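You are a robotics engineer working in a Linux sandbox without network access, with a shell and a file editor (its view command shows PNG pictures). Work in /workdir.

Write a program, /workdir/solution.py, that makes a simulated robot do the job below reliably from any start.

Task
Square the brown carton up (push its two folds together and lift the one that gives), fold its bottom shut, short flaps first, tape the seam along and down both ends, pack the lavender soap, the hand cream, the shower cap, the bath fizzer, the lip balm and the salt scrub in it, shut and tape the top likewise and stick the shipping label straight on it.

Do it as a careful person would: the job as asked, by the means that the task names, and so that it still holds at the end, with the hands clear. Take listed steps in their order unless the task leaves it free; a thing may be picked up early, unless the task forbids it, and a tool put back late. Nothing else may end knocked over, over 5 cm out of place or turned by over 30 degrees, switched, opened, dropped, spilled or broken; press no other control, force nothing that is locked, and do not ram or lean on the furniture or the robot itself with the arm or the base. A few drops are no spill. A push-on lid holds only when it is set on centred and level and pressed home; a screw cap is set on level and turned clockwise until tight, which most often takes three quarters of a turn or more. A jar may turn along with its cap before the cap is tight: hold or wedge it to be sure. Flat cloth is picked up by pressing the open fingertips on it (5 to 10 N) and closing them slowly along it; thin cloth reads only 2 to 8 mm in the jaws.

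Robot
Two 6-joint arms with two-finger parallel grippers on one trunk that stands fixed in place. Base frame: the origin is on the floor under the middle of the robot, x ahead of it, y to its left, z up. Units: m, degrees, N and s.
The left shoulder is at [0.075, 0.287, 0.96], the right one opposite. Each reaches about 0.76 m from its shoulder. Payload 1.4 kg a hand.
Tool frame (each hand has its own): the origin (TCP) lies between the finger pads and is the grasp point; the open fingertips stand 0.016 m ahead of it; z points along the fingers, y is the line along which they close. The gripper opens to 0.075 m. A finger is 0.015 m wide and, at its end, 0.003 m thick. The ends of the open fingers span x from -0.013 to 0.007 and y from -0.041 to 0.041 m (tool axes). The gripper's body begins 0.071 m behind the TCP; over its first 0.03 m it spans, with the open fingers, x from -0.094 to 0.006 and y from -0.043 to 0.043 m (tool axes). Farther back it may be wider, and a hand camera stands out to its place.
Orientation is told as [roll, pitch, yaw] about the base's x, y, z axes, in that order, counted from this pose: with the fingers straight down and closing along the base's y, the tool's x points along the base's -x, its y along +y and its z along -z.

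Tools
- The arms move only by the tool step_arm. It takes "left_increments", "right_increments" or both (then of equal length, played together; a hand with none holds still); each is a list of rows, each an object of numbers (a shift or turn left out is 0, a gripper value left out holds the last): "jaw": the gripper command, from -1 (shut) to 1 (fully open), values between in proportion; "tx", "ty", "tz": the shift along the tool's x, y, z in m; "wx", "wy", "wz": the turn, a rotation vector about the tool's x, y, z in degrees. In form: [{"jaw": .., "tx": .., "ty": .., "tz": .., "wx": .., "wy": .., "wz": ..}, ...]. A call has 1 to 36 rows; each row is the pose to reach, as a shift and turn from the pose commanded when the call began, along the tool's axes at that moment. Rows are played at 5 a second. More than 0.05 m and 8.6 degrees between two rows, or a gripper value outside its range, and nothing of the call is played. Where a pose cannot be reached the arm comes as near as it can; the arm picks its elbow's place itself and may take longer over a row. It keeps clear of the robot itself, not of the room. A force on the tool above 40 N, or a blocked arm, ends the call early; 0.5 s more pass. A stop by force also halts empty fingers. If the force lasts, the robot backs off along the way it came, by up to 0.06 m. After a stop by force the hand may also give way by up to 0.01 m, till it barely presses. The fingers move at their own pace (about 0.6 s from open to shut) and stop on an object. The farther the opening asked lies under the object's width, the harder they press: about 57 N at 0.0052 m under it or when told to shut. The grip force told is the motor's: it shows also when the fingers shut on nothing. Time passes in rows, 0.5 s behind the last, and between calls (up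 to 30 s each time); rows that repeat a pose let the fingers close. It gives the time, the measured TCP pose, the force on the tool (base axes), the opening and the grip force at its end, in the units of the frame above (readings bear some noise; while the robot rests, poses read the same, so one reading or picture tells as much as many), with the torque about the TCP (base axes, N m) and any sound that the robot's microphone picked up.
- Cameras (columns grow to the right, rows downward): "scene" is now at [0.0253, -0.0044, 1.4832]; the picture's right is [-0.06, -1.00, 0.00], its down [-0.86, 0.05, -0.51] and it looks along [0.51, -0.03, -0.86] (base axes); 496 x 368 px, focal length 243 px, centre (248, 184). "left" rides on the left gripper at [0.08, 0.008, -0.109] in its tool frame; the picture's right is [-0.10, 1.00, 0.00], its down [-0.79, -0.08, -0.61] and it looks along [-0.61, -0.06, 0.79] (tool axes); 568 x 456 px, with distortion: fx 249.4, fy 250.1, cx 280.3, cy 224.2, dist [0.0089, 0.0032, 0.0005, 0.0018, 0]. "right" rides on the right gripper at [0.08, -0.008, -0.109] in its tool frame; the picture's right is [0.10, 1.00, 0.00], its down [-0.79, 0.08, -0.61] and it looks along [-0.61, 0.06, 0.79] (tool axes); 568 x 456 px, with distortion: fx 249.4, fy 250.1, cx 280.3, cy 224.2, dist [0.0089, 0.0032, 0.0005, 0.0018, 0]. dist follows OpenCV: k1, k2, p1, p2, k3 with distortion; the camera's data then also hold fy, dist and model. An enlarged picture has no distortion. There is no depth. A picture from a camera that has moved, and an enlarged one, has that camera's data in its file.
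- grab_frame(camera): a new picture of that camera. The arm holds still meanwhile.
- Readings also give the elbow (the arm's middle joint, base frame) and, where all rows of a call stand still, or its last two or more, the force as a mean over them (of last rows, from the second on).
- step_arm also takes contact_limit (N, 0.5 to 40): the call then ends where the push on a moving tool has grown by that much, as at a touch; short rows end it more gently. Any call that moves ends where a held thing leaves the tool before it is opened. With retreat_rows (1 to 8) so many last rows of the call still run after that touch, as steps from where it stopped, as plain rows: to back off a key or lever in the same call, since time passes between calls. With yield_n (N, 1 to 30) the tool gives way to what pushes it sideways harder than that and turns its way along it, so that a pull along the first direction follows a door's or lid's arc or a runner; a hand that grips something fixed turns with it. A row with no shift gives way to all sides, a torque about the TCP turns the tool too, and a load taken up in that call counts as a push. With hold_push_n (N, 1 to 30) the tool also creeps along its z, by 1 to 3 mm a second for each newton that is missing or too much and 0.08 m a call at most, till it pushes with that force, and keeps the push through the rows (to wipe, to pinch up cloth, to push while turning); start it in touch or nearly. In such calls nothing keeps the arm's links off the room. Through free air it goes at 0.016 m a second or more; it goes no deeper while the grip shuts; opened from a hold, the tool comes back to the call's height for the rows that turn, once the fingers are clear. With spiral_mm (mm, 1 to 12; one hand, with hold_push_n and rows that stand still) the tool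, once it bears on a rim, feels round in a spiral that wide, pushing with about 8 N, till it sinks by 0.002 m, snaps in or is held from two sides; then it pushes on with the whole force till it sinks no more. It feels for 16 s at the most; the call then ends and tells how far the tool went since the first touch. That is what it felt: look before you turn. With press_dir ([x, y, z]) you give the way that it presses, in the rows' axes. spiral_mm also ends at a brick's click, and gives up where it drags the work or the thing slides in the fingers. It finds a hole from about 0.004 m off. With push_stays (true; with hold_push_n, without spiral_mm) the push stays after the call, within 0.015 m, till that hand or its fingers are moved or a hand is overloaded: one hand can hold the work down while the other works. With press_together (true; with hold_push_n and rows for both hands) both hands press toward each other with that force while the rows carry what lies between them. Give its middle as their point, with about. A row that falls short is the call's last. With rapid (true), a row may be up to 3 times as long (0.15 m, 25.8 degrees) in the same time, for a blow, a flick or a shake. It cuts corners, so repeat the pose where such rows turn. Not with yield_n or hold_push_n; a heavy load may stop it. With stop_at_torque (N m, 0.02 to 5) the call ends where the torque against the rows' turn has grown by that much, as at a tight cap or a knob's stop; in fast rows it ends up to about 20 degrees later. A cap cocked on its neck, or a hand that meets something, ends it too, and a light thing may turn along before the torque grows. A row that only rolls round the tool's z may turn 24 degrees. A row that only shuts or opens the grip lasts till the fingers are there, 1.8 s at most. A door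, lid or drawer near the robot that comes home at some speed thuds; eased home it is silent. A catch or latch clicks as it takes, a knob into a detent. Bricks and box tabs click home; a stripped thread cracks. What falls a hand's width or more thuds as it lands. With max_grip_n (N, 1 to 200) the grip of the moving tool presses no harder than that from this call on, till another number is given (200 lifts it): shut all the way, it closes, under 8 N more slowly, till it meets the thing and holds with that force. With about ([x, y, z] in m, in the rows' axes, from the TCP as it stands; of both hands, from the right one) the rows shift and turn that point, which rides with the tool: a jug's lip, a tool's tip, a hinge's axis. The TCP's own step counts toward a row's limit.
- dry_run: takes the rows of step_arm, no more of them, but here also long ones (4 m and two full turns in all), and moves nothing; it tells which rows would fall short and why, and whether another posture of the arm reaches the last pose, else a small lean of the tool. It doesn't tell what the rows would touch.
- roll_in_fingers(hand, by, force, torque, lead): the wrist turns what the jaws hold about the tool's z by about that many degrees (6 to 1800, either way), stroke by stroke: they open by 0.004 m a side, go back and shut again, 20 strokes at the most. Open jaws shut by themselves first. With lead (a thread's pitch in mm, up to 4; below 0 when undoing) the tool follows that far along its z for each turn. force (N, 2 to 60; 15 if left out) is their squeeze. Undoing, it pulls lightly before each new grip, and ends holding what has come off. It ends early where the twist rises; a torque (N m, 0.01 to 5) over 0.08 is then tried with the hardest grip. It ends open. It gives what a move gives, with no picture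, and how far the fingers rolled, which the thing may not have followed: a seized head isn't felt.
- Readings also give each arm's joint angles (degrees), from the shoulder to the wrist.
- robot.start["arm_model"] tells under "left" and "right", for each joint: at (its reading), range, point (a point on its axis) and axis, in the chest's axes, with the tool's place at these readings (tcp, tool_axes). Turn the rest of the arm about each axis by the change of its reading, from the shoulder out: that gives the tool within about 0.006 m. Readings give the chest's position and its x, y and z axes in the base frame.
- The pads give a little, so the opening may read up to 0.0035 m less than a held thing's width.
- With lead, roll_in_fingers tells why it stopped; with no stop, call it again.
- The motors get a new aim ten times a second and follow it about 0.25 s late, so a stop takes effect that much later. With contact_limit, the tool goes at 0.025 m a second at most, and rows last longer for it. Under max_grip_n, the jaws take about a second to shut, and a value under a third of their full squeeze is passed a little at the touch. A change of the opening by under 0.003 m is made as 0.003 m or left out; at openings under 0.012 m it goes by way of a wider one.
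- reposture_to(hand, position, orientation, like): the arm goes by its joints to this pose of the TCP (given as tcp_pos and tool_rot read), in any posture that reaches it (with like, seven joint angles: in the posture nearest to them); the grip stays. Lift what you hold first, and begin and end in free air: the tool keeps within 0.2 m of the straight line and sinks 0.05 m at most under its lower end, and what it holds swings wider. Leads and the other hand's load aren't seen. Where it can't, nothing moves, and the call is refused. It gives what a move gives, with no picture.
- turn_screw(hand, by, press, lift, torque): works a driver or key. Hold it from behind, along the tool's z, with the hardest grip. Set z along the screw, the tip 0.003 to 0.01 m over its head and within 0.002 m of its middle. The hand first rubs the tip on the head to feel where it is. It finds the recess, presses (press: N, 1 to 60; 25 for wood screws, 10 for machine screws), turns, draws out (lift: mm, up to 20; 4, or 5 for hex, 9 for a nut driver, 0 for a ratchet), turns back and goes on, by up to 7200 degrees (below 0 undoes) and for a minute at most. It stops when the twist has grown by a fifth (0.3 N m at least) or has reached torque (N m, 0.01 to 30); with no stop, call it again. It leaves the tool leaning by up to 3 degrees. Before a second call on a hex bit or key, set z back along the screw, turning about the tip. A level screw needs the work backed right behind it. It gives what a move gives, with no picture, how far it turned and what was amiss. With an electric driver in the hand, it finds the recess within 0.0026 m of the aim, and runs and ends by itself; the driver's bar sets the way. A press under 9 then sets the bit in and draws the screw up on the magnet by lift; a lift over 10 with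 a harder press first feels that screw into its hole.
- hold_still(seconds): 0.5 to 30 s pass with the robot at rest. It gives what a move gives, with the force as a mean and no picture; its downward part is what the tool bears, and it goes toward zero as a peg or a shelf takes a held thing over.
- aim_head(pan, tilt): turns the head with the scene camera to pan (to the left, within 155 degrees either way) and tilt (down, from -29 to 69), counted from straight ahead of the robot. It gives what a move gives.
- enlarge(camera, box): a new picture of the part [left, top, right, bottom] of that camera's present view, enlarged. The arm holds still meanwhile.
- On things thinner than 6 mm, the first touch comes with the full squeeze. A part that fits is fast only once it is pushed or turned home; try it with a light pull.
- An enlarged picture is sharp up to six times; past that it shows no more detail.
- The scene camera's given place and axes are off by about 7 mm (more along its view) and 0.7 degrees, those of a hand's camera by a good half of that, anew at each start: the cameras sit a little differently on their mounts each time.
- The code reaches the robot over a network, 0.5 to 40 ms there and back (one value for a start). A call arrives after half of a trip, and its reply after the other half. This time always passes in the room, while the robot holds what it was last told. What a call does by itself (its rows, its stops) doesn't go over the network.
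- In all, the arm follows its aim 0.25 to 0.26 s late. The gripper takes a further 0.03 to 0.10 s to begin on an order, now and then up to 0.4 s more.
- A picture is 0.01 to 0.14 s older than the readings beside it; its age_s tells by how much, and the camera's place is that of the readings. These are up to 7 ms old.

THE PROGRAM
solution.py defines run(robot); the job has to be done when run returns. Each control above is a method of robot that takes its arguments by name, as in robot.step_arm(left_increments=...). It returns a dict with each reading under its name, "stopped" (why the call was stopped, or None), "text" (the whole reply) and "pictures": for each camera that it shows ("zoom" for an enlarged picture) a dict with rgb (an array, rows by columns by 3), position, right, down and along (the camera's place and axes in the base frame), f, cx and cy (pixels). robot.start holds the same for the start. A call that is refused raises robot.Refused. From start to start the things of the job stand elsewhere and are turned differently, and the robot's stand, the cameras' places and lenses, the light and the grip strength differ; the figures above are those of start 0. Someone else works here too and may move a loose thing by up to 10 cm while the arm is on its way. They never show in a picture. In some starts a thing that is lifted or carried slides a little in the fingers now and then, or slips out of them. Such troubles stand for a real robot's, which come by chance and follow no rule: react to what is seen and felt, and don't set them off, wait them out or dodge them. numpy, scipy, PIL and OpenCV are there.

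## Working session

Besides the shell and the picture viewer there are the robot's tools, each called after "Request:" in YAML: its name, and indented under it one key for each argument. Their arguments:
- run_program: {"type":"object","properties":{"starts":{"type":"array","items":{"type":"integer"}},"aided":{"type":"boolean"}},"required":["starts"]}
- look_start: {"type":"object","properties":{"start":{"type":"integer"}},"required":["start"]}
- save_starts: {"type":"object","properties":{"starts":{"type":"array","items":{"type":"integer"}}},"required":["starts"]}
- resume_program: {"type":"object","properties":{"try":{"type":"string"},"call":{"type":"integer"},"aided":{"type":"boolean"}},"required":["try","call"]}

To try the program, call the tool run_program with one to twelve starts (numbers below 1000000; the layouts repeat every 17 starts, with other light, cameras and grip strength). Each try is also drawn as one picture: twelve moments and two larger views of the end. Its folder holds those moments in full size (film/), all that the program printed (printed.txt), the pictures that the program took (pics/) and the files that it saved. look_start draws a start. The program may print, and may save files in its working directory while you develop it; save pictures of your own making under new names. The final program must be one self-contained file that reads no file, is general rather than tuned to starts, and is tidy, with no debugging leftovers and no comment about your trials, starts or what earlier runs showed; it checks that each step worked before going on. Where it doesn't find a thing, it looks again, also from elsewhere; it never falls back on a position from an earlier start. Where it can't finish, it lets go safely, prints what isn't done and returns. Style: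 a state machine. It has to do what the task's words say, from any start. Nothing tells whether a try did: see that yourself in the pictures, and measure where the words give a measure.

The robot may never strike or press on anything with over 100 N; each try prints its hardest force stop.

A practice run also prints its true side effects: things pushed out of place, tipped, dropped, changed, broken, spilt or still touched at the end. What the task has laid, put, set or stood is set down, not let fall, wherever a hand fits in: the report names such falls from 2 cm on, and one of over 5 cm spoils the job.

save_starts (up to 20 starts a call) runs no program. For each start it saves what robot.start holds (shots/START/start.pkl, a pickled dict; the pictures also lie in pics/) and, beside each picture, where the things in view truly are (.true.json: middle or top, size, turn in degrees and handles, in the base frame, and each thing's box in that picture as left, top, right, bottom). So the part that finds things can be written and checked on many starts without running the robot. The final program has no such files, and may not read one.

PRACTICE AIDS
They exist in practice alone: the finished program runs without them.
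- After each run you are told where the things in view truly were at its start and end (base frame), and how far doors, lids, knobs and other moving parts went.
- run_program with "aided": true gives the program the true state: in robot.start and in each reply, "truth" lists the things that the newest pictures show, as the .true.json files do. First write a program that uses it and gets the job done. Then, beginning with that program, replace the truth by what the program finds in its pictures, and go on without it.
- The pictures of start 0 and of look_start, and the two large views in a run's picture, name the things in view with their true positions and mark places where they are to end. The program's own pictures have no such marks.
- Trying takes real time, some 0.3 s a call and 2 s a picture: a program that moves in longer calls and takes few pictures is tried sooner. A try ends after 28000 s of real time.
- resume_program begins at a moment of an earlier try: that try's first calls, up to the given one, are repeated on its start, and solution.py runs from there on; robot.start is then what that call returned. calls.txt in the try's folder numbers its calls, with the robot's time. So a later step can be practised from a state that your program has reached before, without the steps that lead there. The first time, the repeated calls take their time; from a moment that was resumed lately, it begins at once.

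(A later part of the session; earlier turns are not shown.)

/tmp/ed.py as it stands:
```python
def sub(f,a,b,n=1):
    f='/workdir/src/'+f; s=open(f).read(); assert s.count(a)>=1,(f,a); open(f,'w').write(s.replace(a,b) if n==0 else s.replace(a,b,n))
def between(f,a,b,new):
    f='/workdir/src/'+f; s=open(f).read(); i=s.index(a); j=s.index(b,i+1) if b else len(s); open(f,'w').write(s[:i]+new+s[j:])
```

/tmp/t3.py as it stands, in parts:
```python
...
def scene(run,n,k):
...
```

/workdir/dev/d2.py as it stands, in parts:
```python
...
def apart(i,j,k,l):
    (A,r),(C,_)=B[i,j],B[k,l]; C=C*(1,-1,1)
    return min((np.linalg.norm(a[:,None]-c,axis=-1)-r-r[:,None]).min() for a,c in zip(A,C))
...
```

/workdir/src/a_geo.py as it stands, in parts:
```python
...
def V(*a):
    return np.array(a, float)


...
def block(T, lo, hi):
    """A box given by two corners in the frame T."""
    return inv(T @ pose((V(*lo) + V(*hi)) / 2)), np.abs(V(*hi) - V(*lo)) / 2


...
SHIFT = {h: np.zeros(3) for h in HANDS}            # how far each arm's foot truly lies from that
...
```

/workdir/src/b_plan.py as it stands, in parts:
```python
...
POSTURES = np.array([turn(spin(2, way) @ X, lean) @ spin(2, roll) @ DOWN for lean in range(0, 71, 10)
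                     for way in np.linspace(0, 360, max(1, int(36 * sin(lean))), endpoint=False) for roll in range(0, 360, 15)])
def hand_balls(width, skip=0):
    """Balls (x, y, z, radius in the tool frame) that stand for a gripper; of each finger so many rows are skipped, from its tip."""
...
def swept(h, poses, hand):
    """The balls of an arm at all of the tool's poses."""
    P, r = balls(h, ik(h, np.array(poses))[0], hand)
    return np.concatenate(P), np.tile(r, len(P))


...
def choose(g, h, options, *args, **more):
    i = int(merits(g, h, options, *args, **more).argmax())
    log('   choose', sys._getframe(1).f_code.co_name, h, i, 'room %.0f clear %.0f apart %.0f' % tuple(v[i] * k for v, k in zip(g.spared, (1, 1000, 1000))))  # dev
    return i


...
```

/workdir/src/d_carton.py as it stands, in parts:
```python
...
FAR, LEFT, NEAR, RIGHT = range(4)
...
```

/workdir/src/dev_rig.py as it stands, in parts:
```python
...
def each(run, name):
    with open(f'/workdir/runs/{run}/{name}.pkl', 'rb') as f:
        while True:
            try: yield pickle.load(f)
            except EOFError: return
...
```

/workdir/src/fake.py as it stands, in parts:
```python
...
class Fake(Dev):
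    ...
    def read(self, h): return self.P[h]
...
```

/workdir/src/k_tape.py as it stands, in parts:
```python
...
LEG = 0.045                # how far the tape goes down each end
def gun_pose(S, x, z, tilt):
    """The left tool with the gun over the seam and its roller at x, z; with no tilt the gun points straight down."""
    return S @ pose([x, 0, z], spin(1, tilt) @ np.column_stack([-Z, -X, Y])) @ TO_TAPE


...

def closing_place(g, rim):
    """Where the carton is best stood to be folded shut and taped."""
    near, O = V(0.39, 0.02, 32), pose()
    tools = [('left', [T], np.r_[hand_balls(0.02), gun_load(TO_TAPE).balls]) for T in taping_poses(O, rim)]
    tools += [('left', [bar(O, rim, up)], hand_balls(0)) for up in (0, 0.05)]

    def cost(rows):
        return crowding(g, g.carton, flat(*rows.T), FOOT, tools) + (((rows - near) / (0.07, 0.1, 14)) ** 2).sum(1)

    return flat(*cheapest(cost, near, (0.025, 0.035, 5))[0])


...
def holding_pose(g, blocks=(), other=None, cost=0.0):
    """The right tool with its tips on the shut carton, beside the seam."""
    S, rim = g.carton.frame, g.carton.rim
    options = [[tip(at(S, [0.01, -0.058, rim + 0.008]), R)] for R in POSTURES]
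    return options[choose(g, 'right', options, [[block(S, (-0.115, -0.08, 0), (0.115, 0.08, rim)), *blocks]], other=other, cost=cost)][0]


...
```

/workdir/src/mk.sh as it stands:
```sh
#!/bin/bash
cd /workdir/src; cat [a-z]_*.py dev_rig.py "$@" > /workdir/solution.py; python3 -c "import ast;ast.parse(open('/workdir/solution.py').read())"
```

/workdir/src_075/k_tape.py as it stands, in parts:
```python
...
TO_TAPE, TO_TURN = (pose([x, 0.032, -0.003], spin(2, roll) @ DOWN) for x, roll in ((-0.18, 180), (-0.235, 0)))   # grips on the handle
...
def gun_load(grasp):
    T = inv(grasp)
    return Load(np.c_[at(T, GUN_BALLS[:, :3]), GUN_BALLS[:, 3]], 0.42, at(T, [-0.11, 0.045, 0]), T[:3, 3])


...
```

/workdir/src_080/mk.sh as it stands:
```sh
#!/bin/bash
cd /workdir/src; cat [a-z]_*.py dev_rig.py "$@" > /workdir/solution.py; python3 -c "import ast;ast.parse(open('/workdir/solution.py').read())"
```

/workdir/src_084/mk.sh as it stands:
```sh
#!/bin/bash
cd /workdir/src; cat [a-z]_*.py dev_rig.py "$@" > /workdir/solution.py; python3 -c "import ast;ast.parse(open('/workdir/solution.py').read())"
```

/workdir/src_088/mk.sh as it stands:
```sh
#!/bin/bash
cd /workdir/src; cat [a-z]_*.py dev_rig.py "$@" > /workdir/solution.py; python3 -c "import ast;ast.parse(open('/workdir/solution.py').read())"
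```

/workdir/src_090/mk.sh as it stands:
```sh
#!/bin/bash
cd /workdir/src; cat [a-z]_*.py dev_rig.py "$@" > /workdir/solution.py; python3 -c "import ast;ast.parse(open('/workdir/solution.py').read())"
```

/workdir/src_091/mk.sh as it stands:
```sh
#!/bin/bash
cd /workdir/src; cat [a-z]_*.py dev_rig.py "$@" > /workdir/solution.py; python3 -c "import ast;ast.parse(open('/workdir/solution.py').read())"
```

```bash
cd /workdir/src; grep -n "holding_pose" *.py; cat n_label.py k_gun.py
```

```text
k_tape.py:161:def holding_pose(g, blocks=(), other=None, cost=0.0):
k_tape.py:182:    T = holding_pose(g, [lane], cost=(3 - (POSTURES * g.aim['right'][:3, :3]).sum((1, 2))) / 2)
n_label.py:82:    T = holding_pose(g, other=swept('left', paths[0.016] + paths[0.05], hand_balls(0.05)), cost=1 + POSTURES[:, 2, 2])
# --------------------------------------------------------------- labelling

LABEL = V(0.057, 0.038)    # half its length and width; its frame has x from the free end to the end on the feeder
BITE = 0.016               # how much of it the fingers hold
ON_FEEDER, ON_CARTON = pose(0.076 * Z), pose([0, 0.034, RIM + CARD])


def find_label(g, F, reach):
    """The frame of the label where it lies level within a reach of the frame F, or None."""
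    shape, view = Shape([Solid((*-LABEL, 0), (*LABEL, 0.001), step=0.004).above(0.0005)], 0.07), g.eyes.head(F[:3, 3], 0.12)
    x = shape.search([view], np.r_[spot_of(F), F[2, 3] - TABLE], reach, [0.002], tries=6)
    L, rim = shape.frames(x[None])[0, 0], shape.solids[0].points
    inside, outside = (view.colour(at(L, rim * size)).min(1) for size in (0.88, 1.15))
    log('   label', brief(np.r_[x[:3], 1000 * x[3]]), 'near', brief(spot_of(F)), V(*shape.rate([view], x)[1:]).round(2), np.percentile(inside / outside, 35).round(2), truths({t['name']: t for t in g.fresh}).get('label feeder'))  # dev
    return L if shape.rate([view], x)[1] > 0.5 and np.percentile(inside / outside, 35) > 1.3 else None


def label_grip(g):
    """Axes for the left tool, in the label's frame, with one finger over it and one under it, that suit the feeder and the carton."""
    keys = [(pitch, swing) for pitch in (36, 42) for swing in range(0, 33, 4)]
    grips = [axes([cos(pitch), 0, -sin(pitch)], y=Z) @ spin(1, -swing) for pitch, swing in keys]
    best = choose(g, 'left', [peeling_way(g, R) + [shifted(T, 0.015 * Z) for T in laying_way(g, R)] for R in grips], width=0.028,
                  cost=V(*[(pitch - 36) / 60 + swing / 250 for pitch, swing in keys]), but=g.feeder)
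    log('   label grip', keys[best])  # dev
    return grips[best]


def peeling_way(g, R):
    """To the label's free end, up with it till it lies along the fingers, and away."""
    steps = (-0.04, -0.002), (0, -0.002), (0.003, 0.011), (-0.005, 0.014), (-0.02, 0.03), (-0.05, 0.06), (-0.08, 0.1)
    return [g.feeder.frame @ ON_FEEDER @ tip([BITE - LABEL[0] + x, 0, z], R) for x, z in steps]


def peel_label(g, R):
    """Pinches the label's free end and draws it off the feeder."""
    g.travel('left', peeling_way(g, R)[0], width=0.028)
    g.confirm(g.feeder, 'left', 0.015)
    way = peeling_way(g, R)
    g.settle('left')
    g.follow({'left': [blend(way[0], way[1], 0.6), way[1]]}, v=0.05)
    g.show('at label', ['left'], F=g.feeder.frame)  # dev
    g.move({'left': way[2]}, v=0.03)
    g.show('raised', ['left'], F=g.feeder.frame); g.snap(tip_of(way[1]), 4)  # dev
    g.grip('left', 0, rows=5)
    g.show('label', ['left'], F=g.feeder.frame); g.snap(tip_of(way[1]), 4)  # dev
    hanging = [TIP + V(reach * cos(40), side, -reach * sin(40)) @ R for reach in (0.05, 0.09) for side in (-0.028, 0.028)]
    g.load['left'], g.feeder.shape = Load(np.c_[hanging, np.full(4, 0.01)]), BARE_FEEDER
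    g.move({'left': way[3:]}, v=0.05)
    g.snap(tip_of(way[-1]), 3)  # dev


def laying_way(g, R):
    """Down to where the label's far end meets the carton, round that end till it lies, and away."""
    free = 2 * LABEL[0] - BITE + 0.002
    steps = [(LABEL[0] - np.sqrt(free ** 2 - min(z, 0.068) ** 2), z) for z in (0.108, 0.088, 0.068, 0.05, 0.03, 0.015, 0.009)]
    return [g.carton.frame @ ON_CARTON @ tip([x, 0, z], R) for x, z in steps + [(-0.07, 0.011), (-0.095, 0.05)]]


def lay_label(g, R):
    """Sets the label's far end on the carton beside the seam, lays the rest down from there, and draws the fingers off."""
    way = laying_way(g, R)
    P = g.carton.frame @ ON_CARTON  # dev
    g.travel('left', way[0])
    g.still_there(g.carton)
    g.follow({'left': way[1:3]}, v=0.05)
    g.settle('left')
    g.snap(P[:3, 3], 3)  # dev
    g.follow({'left': way[3:7]}, v=0.04)
    g.show('laid', ['left'], F=P); g.snap(P[:3, 3], 3)  # dev
    g.load['left'] = EMPTY
    g.grip('left', 0.008)
    g.move({'left': way[7:]}, v=0.04)
    g.snap(P[:3, 3], 3)  # dev


def rub_label(g, L):
    """While the right hand holds the carton, two fingertips of the left one wipe the label L down, from its far end."""
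    P, paths = flat(*spot_of(L), TABLE + RIM + CARD), {}
    options = [[P @ tip([x, 0, 0], spin(2, way) @ leaning(0, pitch)) for x in (0.045, 0.015, -0.015, -0.05)] for way in (0, -20, -40) for pitch in (20, 30, 40)]
    for width in (0.016, 0.05):
        paths[width] = options[choose(g, 'left', options, width=width, cost=np.repeat([0, 0.1, 0.3], 3))]
    T = holding_pose(g, other=swept('left', paths[0.016] + paths[0.05], hand_balls(0.05)), cost=1 + POSTURES[:, 2, 2])
    g.travel('right', shifted(T, 0.03 * Z), width=0)
    g.still_there(g.carton)
    hold_down(g, T)
    for width, path in paths.items():
        g.travel('left', shifted(path[0], 0.025 * Z), width=width)
        g.follow({'left': shifted(path[0], 0.006 * Z)}, v=0.05)
        g.push['left'] = -7 * Z
        g.follow({'left': path[:1] + path}, v=0.04, most=4)
        g.show('rubbed', F=P)  # dev
        lift_off(g, 'left', 0.03)
    lift_off(g, 'right')


# ------------------------------------------------------------ the tape gun

GUN_BALLS = np.array([(0, 0, z, 0.016) for z in (-0.015, 0.015)] + [(-0.04, 0.025, 0, 0.03)] + [(x, 0.032, 0, 0.02) for x in (-0.21, -0.245, -0.275)]
                     + [(*ROLL + 0.027 * V(cos(a), sin(a), 0), 0.032) for a in range(0, 360, 60)])


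def handle_grip(x, roll, lean=0, over=False):
    """A tool round the handle, in the gun's frame; it comes from the open side, or from the plate's if that is up."""
    side = spin(0, 180 * over)
    return pose(V(x, 0.032, 0) - 0.003 * side[:, 2], side @ spin(1, lean) @ spin(2, roll) @ DOWN)


TO_TAPE, TO_TURN = handle_grip(-0.18, 180), handle_grip(-0.235, 0)
BY_END = [pose([-0.274, 0.032, 0], axes(X, y=y)) for y in (Z, -Z)]


def gun_load(grasp):
    T = inv(grasp)
    return Load(np.c_[at(T, GUN_BALLS[:, :3]), GUN_BALLS[:, 3]], 0.42, at(T, [-0.11, 0.045, 0]), T[:3, 3])


def gun_place(g, home):
    """Where near its home the gun can lie for both grips: the wrist does not turn far enough for the taping grip where it is kept."""
    near, hand = np.r_[home[:2], -55], hand_balls(0.05)
    tools = [('left', [pose(GUN_HALF * Z - ROLL) @ grasp], hand) for grasp in (TO_TAPE, TO_TURN)]
    body = GUN.points(V(0, 0, 0)[None])[0][0, ::6] - TABLE * Z

    def cost(rows):
        return crowding(g, g.gun, flat(*rows.T), body[body[:, 0] > -0.06], tools, 0.04) + (((rows - near) / (0.3, 0.2, 80)) ** 2).sum(1)

    return cheapest(cost, near, (0.04, 0.03, 10))[0]


def gun_lies_at(g, x):
    return x is not None and g.gun.shape is GUN and np.all(gap(flat(*g.gun.x), flat(*x)) < (0.035, 10))


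def grip_gun(g, h, grasp, home):
    g.settle(h)
    g.grip(h, 0, rows=5)
    g.show('gun', [h])  # dev
    if not 0.012 < g.width(h) < 0.034:
        raise Trouble('the tape gun is not between the fingers')
    g.take(h, g.gun, gun_load(grasp), home)


def take_gun(g, grasp, before_lifting=lambda g: None):
    g.travel('left', shifted(g.gun.frame @ grasp, 0.07 * Z), width=0.05)
    g.confirm(g.gun, 'left', 0.02)
    T = g.gun.frame @ grasp
    g.follow({'left': [shifted(T, 0.035 * Z), T]}, v=0.06)
    grip_gun(g, 'left', grasp, T)
    result = before_lifting(g)
    g.move({'left': shifted(T, 0.04 * Z)}, v=0.06)
    return result


def gun_seat(g):
    """How the hand's camera sees the gun slid and turned from the taping grip, in the tool's frame."""
    view, T, pad = g.eyes.hand('left'), g.tcp('left'), pose(-0.03 * X, np.column_stack([Z, X, Y]))

    def seats(x):
        return pad @ flat(*x.T, 0) @ inv(pad)

    shape = Shape(TAPE_ROLL.solids, 0.2, frames=lambda x: np.repeat((T @ seats(x) @ inv(TO_TAPE))[:, None], 2, 1))
    x = shape.search([view], np.zeros(3), (0, 0.025, 30))
    log('   seat', mm(x[1]), x[2].round(1), 'rate', V(*shape.rate([view], x)[1:]).round(2))  # dev
    with open('slips.pkl', 'ab') as f: pickle.dump((g.n, T, x, (view.T, view.f, view.c, view.arms, cv2.imencode('.png', view.rgb)[1])), f)  # dev
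    return seats(x)


def gun_grips(g, shape, x, shared):
    """The left hand's grips for a gun that lies at x, and their merits; a shared one leaves the handle's end to the right hand."""
    F, hand = shape.frames(x[None])[0, 0], hand_balls(0.05)
    keys = [(along, roll, lean) for along in (-0.235, -0.21, -0.19) for roll in (0, 180) for lean in range(-30, 46, 15)]
    grips, cost = [handle_grip(*key, shape is GUN_OVER) for key in keys], V(*[abs(along + 0.235) * 4 + abs(lean) / 100 for along, _, lean in keys])
    body = [b for b, solid in zip(shape.blocks(x), shape.solids) if solid is not HANDLE]
    right = (np.concatenate([at(F @ T, hand[:, :3]) for T in BY_END]), np.tile(hand[:, 3] - 0.01, 2)) if shared else None
    return grips, merits(g, 'left', [[shifted(F @ T, up * Z) for up in (0, 0.07)] for T in grips], [body], 0.05, right, cost, but=g.gun)


def hand_over(g, giver, held, grasps, goal=None):
    """One hand holds the gun up, nose down, and the other takes it with the best of the grasps, to set it down at the goal."""
    taker, hand, back = OTHER[giver], hand_balls(0.05), pose(-0.07 * Z)
    R = POSTURES[::5] @ np.column_stack([Z, X, Y])
    F = np.concatenate([pose(V(x, y, z) - R @ V(-0.22, 0.032, 0), R) for x in (0.3, 0.38) for y in (0, 0.1, 0.2) for z in (1.05, 1.15)])
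    F, G = np.repeat(F, len(grasps), 0), np.tile(grasps, (len(F), 1, 1))
    ok = np.argsort(-np.min([ik(giver, F @ held)[1], ik(giver, F @ held @ back)[1], ik(taker, F @ G)[1], ik(taker, F @ G @ back)[1]], 0))[:150]
    F, G = F[ok], G[ok]
    apart = V(*[clearance(*balls(taker, ik(taker, A @ B)[0], hand), [], swept(giver, [A @ held], hand))[0] for A, B in zip(F, G)])
    free = merits(g, giver, (F @ held)[:, None], hand=np.r_[hand, g.load[giver].balls], but=g.gun)
    best = (np.minimum(free, merits(g, taker, (F @ G)[:, None], hand=hand, but=g.gun)) + 20 * np.minimum(apart, 0.03) - 0.5 * F[:, 2, 0]).argmax()
    F, G = F[best], G[best]
    log('   hand over', giver, mm(F[:3, 3]), F[:3, 0].round(2), F[:3, 2].round(2), 'room', ik(giver, F @ held)[1].round(), ik(taker, F @ G)[1].round(), 'apart', mm(apart[best]), free[best].round(2))  # dev
    g.travel(giver, F @ held)
    g.settle(giver, near=0.003)
    T = g.tcp(giver) @ inv(held) @ G
    g.travel(taker, T @ back, width=0.056)
    g.follow({taker: [blend(T @ back, T, 0.5), T]}, v=0.05)
    g.snap(T[:3, 3], 2)  # dev
    grip_gun(g, taker, G, None if goal is None else goal @ G)
    g.load[giver] = EMPTY
    g.forget(giver)
    g.move({h: g.aim[h] for h in HANDS}, rest=3, width={giver: 0.056})
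    g.move({giver: g.aim[giver] @ back}, v=0.06)
    g.snap(T[:3, 3], 2)  # dev
    g.stand_back(giver)
    return G


def move_gun(g, x):
    """Lays the gun on its side plate at x. Where no one grip serves for that, it goes through the right hand."""
    goal, ends = GUN.frames(x[None])[0, 0], ((g.gun.shape, g.gun.x), (GUN, x))
    (grips, here), (_, there) = (gun_grips(g, *end, False) for end in ends)
    log('   move gun', brief(g.gun.x), '->', brief(x), np.minimum(here, there).argmax(), np.minimum(here, there).max().round(2))  # dev
    if g.gun.shape is GUN and np.minimum(here, there).max() > 0.1:
        grasp = grips[np.minimum(here, there).argmax()]
        take_gun(g, grasp)
        g.load['left'].home = goal @ grasp
    else:
        (firsts, here), (lasts, there) = (gun_grips(g, *end, True) for end in ends)
        log('   grips', here.argmax(), here.max().round(2), there.argmax(), there.max().round(2))  # dev
        if here.max() < -0.5:
            raise Trouble('the handle of the tape gun is out of reach')
        first, last = firsts[here.argmax()], lasts[there.argmax()]
        g.stand_back('right')
        take_gun(g, first)
        hand_over(g, 'right', hand_over(g, 'left', first, BY_END), [last], goal)
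    g.gun.shape, g.gun.x = GUN, x
    g.put_back('left')
    g.look(g.gun, 'left')
    if not gun_lies_at(g, x):
        raise Trouble('the tape gun does not lie where it should')
```

```bash
cd /workdir/src; cat > /tmp/e2.py <<'E'
exec(open('/tmp/ed.py').read())
between('k_tape.py','def room_to_tape(carton):','def closing_place','''def taping_arm(carton, *places):
    """The balls of the left arm with the roller at places: where they are, and where the robot takes them to be when it keeps its arms apart."""
    P, r = swept('left', [gun_pose(carton.frame, x, carton.rim + z, tilt) for x, z, tilt in places], hand_balls(0.02))
    return np.r_[P, P + SHIFT['right'] - SHIFT['left']], np.r_[r, r]


''')
sub('o_job.py','room_to_tape(carton)','taping_arm(carton, (-0.125, 0.02, 0), (-0.075, 0.015, 0))')
sub('k_tape.py','''    T = holding_pose(g, [lane], cost=''','''    arm = taping_arm(g.carton, *[(x, 0.015, tilt) for x, tilt in ((-0.06, 0), (-0.02, 15), (0.02, 30), (0.06, 46), (0.1, 62))], (0.13, -LEG, 62))
    T = holding_pose(g, [lane], arm, ''')
sub('k_tape.py','def holding_pose(g, blocks=(), other=None, cost=0.0):','def holding_pose(g, blocks, other, cost):')
sub('n_label.py',"holding_pose(g, other=swept('left', paths[0.016] + paths[0.05], hand_balls(0.05)), cost=1 + POSTURES[:, 2, 2])","holding_pose(g, [], swept('left', paths[0.016] + paths[0.05], hand_balls(0.05)), 1 + POSTURES[:, 2, 2])")
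E
python3 /tmp/e2.py; grep -h "choose holding_pose" ../runs/091*/log.txt | awk '{print $4,$6,$8,$10}' | tr '\n' ';'; (python3 fake.py 0,4 v tip_over > /tmp/a.txt & python3 fake.py 6,15 v tip_over > /tmp/b.txt; wait); grep -h "holding_pose\|astride\|^---\|^    [a-z_]*:" /tmp/a.txt /tmp/b.txt | cut -c1-200
```

```text
3582 28 2 60;2094 24 12 60;1392 36 20 35;2789 40 15 60;2070 37 15 60;1392 28 20 34;2070 33 15 60;2095 28 15 60;865 23 20 50;1421 34 18 60;2070 39 15 60;457 18 24 36;1421 42 18 60;2070 31 15 60;458 29 24 31;2789 40 12 60;2094 22 12 60;1392 34 20 34;1421 38 17 60;2069 30 14 60;865 29 20 47;2789 44 15 60;2070 35 15 60;1392 31 20 34;2070 30 15 60;2070 37 15 60;1392 32 20 37;2070 32 15 60;2094 28 13 60;457 18 24 33;2070 32 15 60;2069 31 14 60;457 19 24 36;   choose astride_seam right 41 room 22 clear 17 apart 41
   astride 55 -60
   choose holding_pose right 2790 room 40 clear 11 apart 60
--- 0 robot 333s cpu 12s high 1.08
    near_flap: l apart 10@crease_short «follow({h: path[k]}, hold=[holder], most», r apart 10@crease_short «follow({h: path[k]}, hold=[holder], most»
    right_flap: l apart 15@leave «move({'left': options[choose(g, 'left', »
    tape: l apart 9@tape «n.roll([(x, top, np.interp(x, (-0.062, 0»
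   choose astride_seam right 42 room 31 clear 19 apart 39
   astride 55 -55
   choose holding_pose right 2070 room 34 clear 15 apart 60
--- 4 robot 331s cpu 12s high 1.08
   choose astride_seam right 42 room 19 clear 19 apart 37
   astride 55 -55
   choose holding_pose right 2790 room 40 clear 12 apart 60
--- 6 robot 328s cpu 12s high 1.08
    tape: l apart 9@tape «n.roll([(x, top, np.interp(x, (-0.062, 0»
   choose astride_seam right 32 room 27 clear 15 apart 41
   astride 50 -65
   choose holding_pose right 2070 room 35 clear 15 apart 60
--- 15 robot 334s cpu 12s high 1.08
```

```bash
cd /workdir/src; cat > /tmp/e2.py <<'E'
exec(open('/tmp/ed.py').read())
between('k_tape.py','def taping_arm(carton, *places):','def closing_place','''def room_to_tape(carton):
    """The balls of the left arm as it begins to tape: where they are, and where the robot takes them to be when it keeps its arms apart."""
    P, r = swept('left', [gun_pose(carton.frame, x, carton.rim + 0.018, 0) for x in (-0.125, -0.075)], hand_balls(0.02))
    return np.r_[P, P + SHIFT['right'] - SHIFT['left']], np.r_[r, r]


''')
sub('o_job.py','taping_arm(carton, (-0.125, 0.02, 0), (-0.075, 0.015, 0))','room_to_tape(carton)')
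sub('k_tape.py','''    arm = taping_arm(g.carton, *[(x, 0.015, tilt) for x, tilt in ((-0.06, 0), (-0.02, 15), (0.02, 30), (0.06, 46), (0.1, 62))], (0.13, -LEG, 62))
    T = holding_pose(g, [lane], arm, ''','''    T = holding_pose(g, [lane], None, ''')
sub('j_flaps.py','''    best = choose(g, 'right', options, [[block(S, (-0.115, -0.08, 0), (0.115, 0.08, rim))]], 0.06, keep_clear, V(*[R[2, 2] / 3 for R in turns]))
''','''    cost = V(*[R[2, 2] / 3 + 0.08 * (width > 0.07) for R, width in zip(turns, widths)])
    best = choose(g, 'right', options, [[block(S, (-0.115, -0.08, 0), (0.115, 0.08, rim))]], 0.06, keep_clear, cost)
''')
E
python3 /tmp/e2.py; cat > /tmp/a4.py <<'E'
exec(open('/workdir/dev/t3.py').read())
import glob
for run in sorted(glob.glob('/workdir/runs/091*')):
    run=run.split('/')[-1]; st=int(run.split('start')[1]); seen=set(); out=[]
    for d in each(run,'states'):
        if d['state']!='tape' or d['way'] in seen: continue
        seen.add(d['way'])
        g,job=scene(run,d['n'],st%17); c=g.carton
        log=lambda *a: out.append(' '.join(map(str,a)))
        astride_seam(g,np.clip(c.flaps[RIGHT],25,60),room_to_tape(c))
    print(run,*[o.replace('choose astride_seam right','') for o in out])
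E
python3 /tmp/a4.py
```

```text
091_start24     32 room 31 clear 15 apart 36    astride 50 -65     30 room 16 clear 26 apart 33    astride 45 -35
091_start29     32 room 26 clear 15 apart 47    astride 50 -65     32 room 31 clear 15 apart 44    astride 50 -65
091_start35     32 room 30 clear 15 apart 41    astride 50 -65     38 room 15 clear 26 apart 42    astride 50 -35
091_start37     33 room 36 clear 17 apart 38    astride 50 -60     32 room 39 clear 15 apart 36    astride 50 -65
091_start38     32 room 39 clear 15 apart 35    astride 50 -65     46 room 26 clear 26 apart 26    astride 55 -35
091_start39     32 room 31 clear 15 apart 39    astride 50 -65     37 room 17 clear 24 apart 36    astride 50 -40
091_start40     34 room 27 clear 19 apart 31    astride 50 -55
091_start42     38 room 15 clear 26 apart 30    astride 50 -35     38 room 21 clear 26 apart 31    astride 50 -35
091_start47     34 room 27 clear 19 apart 38    astride 50 -55     34 room 27 clear 19 apart 30    astride 50 -55
091_start48     32 room 27 clear 15 apart 46    astride 50 -65     34 room 29 clear 19 apart 30    astride 50 -55
091_start49     32 room 27 clear 15 apart 45    astride 50 -65     38 room 16 clear 26 apart 43    astride 50 -35
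091_start50     33 room 31 clear 17 apart 34    astride 50 -60     38 room 16 clear 26 apart 42    astride 50 -35
```

```bash
cd /workdir/src; cat > /tmp/e2.py <<'E'
exec(open('/tmp/ed.py').read())
between('k_tape.py','def room_to_tape(carton):','def closing_place','''def room_to_tape(carton):
    """The balls of the left arm as it begins to tape: where they are, and where the robot takes them to be when it keeps its arms apart."""
    poses, hand = [gun_pose(carton.frame, x, carton.rim + 0.018, 0) for x in (-0.125, -0.075)], hand_balls(0.02)
    (P, r), (read, radii) = swept('left', poses, np.r_[hand, gun_load(TO_TAPE).balls]), swept('left', poses, hand)
    return np.r_[P, read + SHIFT['right'] - SHIFT['left']], np.r_[r, radii]


''')
sub('j_flaps.py',"for lean in range(-65, -29, 5)]","for lean in range(-65, -44, 5)]")
sub('j_flaps.py',"30 + 5 * (best // 8), -65 + 5 * (best % 8)","30 + 5 * (best // 5), -65 + 5 * (best % 5)")
E
python3 /tmp/e2.py;python3 /tmp/a4.py
```

```text
091_start24     20 room 31 clear 15 apart 34    astride 50 -65     20 room 31 clear 15 apart 32    astride 50 -65
091_start29     21 room 21 clear 17 apart 37    astride 50 -60     21 room 27 clear 17 apart 35    astride 50 -60
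091_start35     21 room 25 clear 17 apart 33    astride 50 -60     20 room 34 clear 15 apart 33    astride 50 -65
091_start37     21 room 36 clear 17 apart 38    astride 50 -60     20 room 39 clear 15 apart 34    astride 50 -65
091_start38     20 room 39 clear 15 apart 34    astride 50 -65     25 room 31 clear 15 apart 31    astride 55 -65
091_start39     21 room 25 clear 17 apart 31    astride 50 -60     20 room 34 clear 15 apart 33    astride 50 -65
091_start40     22 room 27 clear 19 apart 31    astride 50 -55
091_start42     21 room 39 clear 17 apart 30    astride 50 -60     20 room 33 clear 15 apart 34    astride 50 -65
091_start47     22 room 27 clear 19 apart 38    astride 50 -55     22 room 27 clear 19 apart 30    astride 50 -55
091_start48     21 room 22 clear 17 apart 37    astride 50 -60     22 room 29 clear 19 apart 30    astride 50 -55
091_start49     21 room 22 clear 17 apart 36    astride 50 -60     21 room 38 clear 17 apart 30    astride 50 -60
091_start50     21 room 31 clear 17 apart 34    astride 50 -60     20 room 33 clear 15 apart 33    astride 50 -65
```

```bash
cd /workdir/src; grep -n "^== tape" ../runs/089_start23/log.txt; cat > x7.py <<'E'
RESUME = [("091_start40", 305), ("091_start38", 299), ("091_start49", 68), ("091_start37", 717), ("089_start17", 357), ("089_start23", 286)]
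def trial(g, job):
    g.strict = False; job.TRIES = 3; g.stop_at = ('tip_over', 'peel', 'ready_gun') if g.n < 100 else ('tip_over', 'peel')
    job.run()
E
../src/mk.sh x7.py 2>/dev/null || ../mk.sh x7.py
```

```text
147:== tape call 290 t 363 cpu 52
```

```bash
cd /workdir/src; sed -i 's/("089_start23", 286)/("089_start23", 290)/' x7.py; (../src/mk.sh x7.py 2>/dev/null || ../mk.sh x7.py); tail -5 ../solution.py
```

```text
    except SystemExit: pass
RESUME = [("091_start40", 305), ("091_start38", 299), ("091_start49", 68), ("091_start37", 717), ("089_start17", 357), ("089_start23", 290)]
def trial(g, job):
    g.strict = False; job.TRIES = 3; g.stop_at = ('tip_over', 'peel', 'ready_gun') if g.n < 100 else ('tip_over', 'peel')
    job.run()
```

Request:
resume_program:
  try: "091_start40"
  call: 305
  aided: true

```text
start 40: the program ran to its end; ended at 529 s after 106 calls; force stops 0; side effects: none; picture: runs/092_start40/film.png
truly, at the start (base frame, m): lavender soap middle [0.429, -0.475, 0.758], turned 25.0 degrees; brown carton inside top [0.407, 0.117, 0.818], turned -112.0 degrees; hand cream middle [0.411, -0.39, 0.759], turned 19.0 degrees; shower cap middle [0.36, -0.319, 0.757], turned 25.0 degrees; bath fizzer middle [0.466, -0.276, 0.762], turned 19.0 degrees; lip balm middle [0.506, -0.351, 0.754], turned 22.0 degrees; salt scrub middle [0.525, -0.432, 0.762], turned 22.0 degrees; shipping label middle [0.64, 0.229, 0.815], turned -69.0 degrees; brown carton back bottom flap middle [0.31, -0.006, 0.751], turned to 0.0 degrees (shut 90.0, open 0.0); brown carton front bottom flap middle [0.366, 0.133, 0.742], turned to 0.0 degrees (shut 90.0, open 0.0); brown carton right bottom flap middle [0.3, -0.04, 0.744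], turned to -0.0 degrees (shut 90.0, open 0.0); gift tray middle [0.443, -0.377, 0.745], turned 22.0 degrees; brown carton left bottom flap middle [0.383, 0.164, 0.748], turned to 0.0 degrees (shut 90.0, open 0.0); brown carton back wall middle [0.392, -0.039, 0.751], turned to 178.0 degrees (shut 90.0, open 0.0); brown carton right wall middle [0.379, -0.072, 0.744], turned to 2.0 degrees (shut 90.0, open 0.0); brown carton right top flap middle [0.458, -0.103, 0.744], turned to -0.0 degrees (shut 90.0, open 0.0)
truly, at the end (base frame, m): brown carton middle [0.371, 0.083, 0.866], turned -145.0 degrees; lavender soap middle [0.429, -0.475, 0.758], turned 25.0 degrees; brown carton inside top [0.415, 0.02, 0.911], turned -145.0 degrees; hand cream middle [0.411, -0.39, 0.759], turned 19.0 degrees; shower cap middle [0.36, -0.319, 0.757], turned 25.0 degrees; bath fizzer middle [0.466, -0.276, 0.762], turned 19.0 degrees; lip balm middle [0.506, -0.351, 0.754], turned 22.0 degrees; salt scrub middle [0.525, -0.432, 0.762], turned 22.0 degrees; shipping label middle [0.64, 0.229, 0.815], turned -69.0 degrees; brown carton left wall middle [0.506, 0.082, 0.866], turned to 88.7 degrees (shut 90.0, open 0.0); brown carton left bottom flap middle [0.474, 0.061, 0.913], turned to 90.0 degrees (shut 90.0, open 0.0); brown carton front bottom flap middle [0.393, 0.051, 0.917], turned to 90.3 degrees (shut 90.0, open 0.0); brown carton left top flap middle [0.507, 0.083, 0.782], turned to -1.2 degrees (shut 90.0, open 0.0); brown carton back bottom flap middle [0.435, -0.014, 0.917], turned to 90.3 degrees (shut 90.0, open 0.0); brown carton front top flap middle [0.372, 0.082, 0.778], turned to 1.1 degrees (shut 90.0, open 0.0); brown carton back wall middle [0.457, -0.045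, 0.866], turned to 91.3 degrees (shut 90.0, open 0.0)
truly, parts that move: brown carton back bottom flap turns from 90 (shut) to 0 (open) degrees: 0 at the start, -38.5 to 90.3 on the way, 90.3 at the end; brown carton front bottom flap turns from 90 (shut) to 0 (open) degrees: 0 at the start, -2.2 to 90.3 on the way, 90.3 at the end; brown carton right bottom flap turns from 90 (shut) to 0 (open) degrees: -0 at the start, -0 to 126.9 on the way, 90 at the end; brown carton left bottom flap turns from 90 (shut) to 0 (open) degrees: 0 at the start, -0.1 to 133.7 on the way, 90 at the end; brown carton back wall turns from 90 (shut) to 0 (open) degrees: 178 at the start, 45 to 178 on the way, 91.3 at the end; brown carton right wall turns from 90 (shut) to 0 (open) degrees: 2 at the start, 2 to 135 on the way, 88.7 at the end; brown carton right top flap turns from 90 (shut) to 0 (open) degrees: -0 at the start, -0 to -0 on the way, -0 at the end; brown carton back top flap turns from 90 (shut) to 0 (open) degrees: 0 at the start, -0.4 to 6.4 on the way, 4.8 at the end
```

Request:
resume_program:
  try: "091_start49"
  call: 68
  aided: true

```text
start 49: the program ran to its end; ended at 281 s after 180 calls; force stops 0; side effects: none; picture: runs/093_start49/film.png
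truly, at the start (base frame, m): lavender soap middle [0.244, -0.321, 0.758], turned 18.0 degrees; brown carton inside top [0.245, 0.23, 0.818], turned -90.0 degrees; hand cream middle [0.236, -0.235, 0.759], turned 12.0 degrees; shower cap middle [0.195, -0.158, 0.757], turned 18.0 degrees; bath fizzer middle [0.306, -0.128, 0.762], turned 12.0 degrees; lip balm middle [0.336, -0.208, 0.754], turned 15.0 degrees; salt scrub middle [0.344, -0.291, 0.762], turned 15.0 degrees; shipping label middle [0.489, 0.355, 0.815], turned -90.0 degrees; brown carton left top flap middle [0.375, 0.265, 0.748], turned to 0.0 degrees (shut 90.0, open 0.0); brown carton front top flap middle [0.379, 0.23, 0.742], turned to 0.0 degrees (shut 90.0, open 0.0); brown carton left wall middle [0.29, 0.265, 0.748], turned to 2.0 degrees (shut 90.0, open 0.0); brown carton right wall middle [0.29, 0.045, 0.744], turned to 2.0 degrees (shut 90.0, open 0.0); brown carton right top flap middle [0.375, 0.045, 0.744], turned to -0.0 degrees (shut 90.0, open 0.0); label feeder middle [0.515, 0.355, 0.777], turned -90.0 degrees; brown carton back wall middle [0.29, 0.08, 0.751], turned to 178.0 degrees (shut 90.0, open 0.0); brown carton back top flap middle [0.379, 0.08, 0.751], turned to 0.0 degrees (shut 90.0, open 0.0)
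truly, at the end (base frame, m): brown carton middle [0.422, 0.144, 0.866], turned -143.0 degrees; lavender soap middle [0.244, -0.321, 0.758], turned 18.0 degrees; brown carton inside top [0.468, 0.083, 0.911], turned -143.0 degrees; hand cream middle [0.236, -0.235, 0.759], turned 12.0 degrees; shower cap middle [0.195, -0.158, 0.757], turned 18.0 degrees; bath fizzer middle [0.306, -0.128, 0.762], turned 12.0 degrees; lip balm middle [0.336, -0.208, 0.754], turned 15.0 degrees; salt scrub middle [0.344, -0.291, 0.762], turned 15.0 degrees; shipping label middle [0.489, 0.355, 0.815], turned -90.0 degrees; brown carton front bottom flap middle [0.423, 0.144, 0.955], turned to 1.0 degrees (shut 90.0, open 0.0); gift tray middle [0.27, -0.226, 0.745], turned 15.0 degrees; red tape gun middle [0.306, 0.515, 0.769], turned 0.0 degrees; brown carton left bottom flap middle [0.537, 0.138, 0.951], turned to 0.0 degrees (shut 90.0, open 0.0); label feeder middle [0.515, 0.355, 0.777], turned -90.0 degrees; brown carton front top flap middle [0.423, 0.143, 0.778], turned to 1.5 degrees (shut 90.0, open 0.0); brown carton right bottom flap middle [0.357, 0.006, 0.951], turned to 0.0 degrees (shut 90.0, open 0.0)
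truly, parts that move: brown carton left top flap turns from 90 (shut) to 0 (open) degrees: 0 at the start, 0 to 1.2 on the way, 1.2 at the end; brown carton front top flap turns from 90 (shut) to 0 (open) degrees: 0 at the start, 0 to 1.5 on the way, 1.5 at the end; brown carton left wall turns from 90 (shut) to 0 (open) degrees: 2 at the start, 2 to 135 on the way, 71.9 at the end; brown carton right wall turns from 90 (shut) to 0 (open) degrees: 2 at the start, 2 to 135 on the way, 71.9 at the end; brown carton right top flap turns from 90 (shut) to 0 (open) degrees: -0 at the start, -0 to -0 on the way, -0 at the end; brown carton back wall turns from 90 (shut) to 0 (open) degrees: 178 at the start, 45 to 178 on the way, 108.1 at the end; brown carton back top flap turns from 90 (shut) to 0 (open) degrees: 0 at the start, 0 to 0.1 on the way, 0 at the end; brown carton right bottom flap turns from 90 (shut) to 0 (open) degrees: -0 at the start, -0 to -0 on the way, 0 at the end
Trouble with standing it on end: the flap is not between the fingers
```

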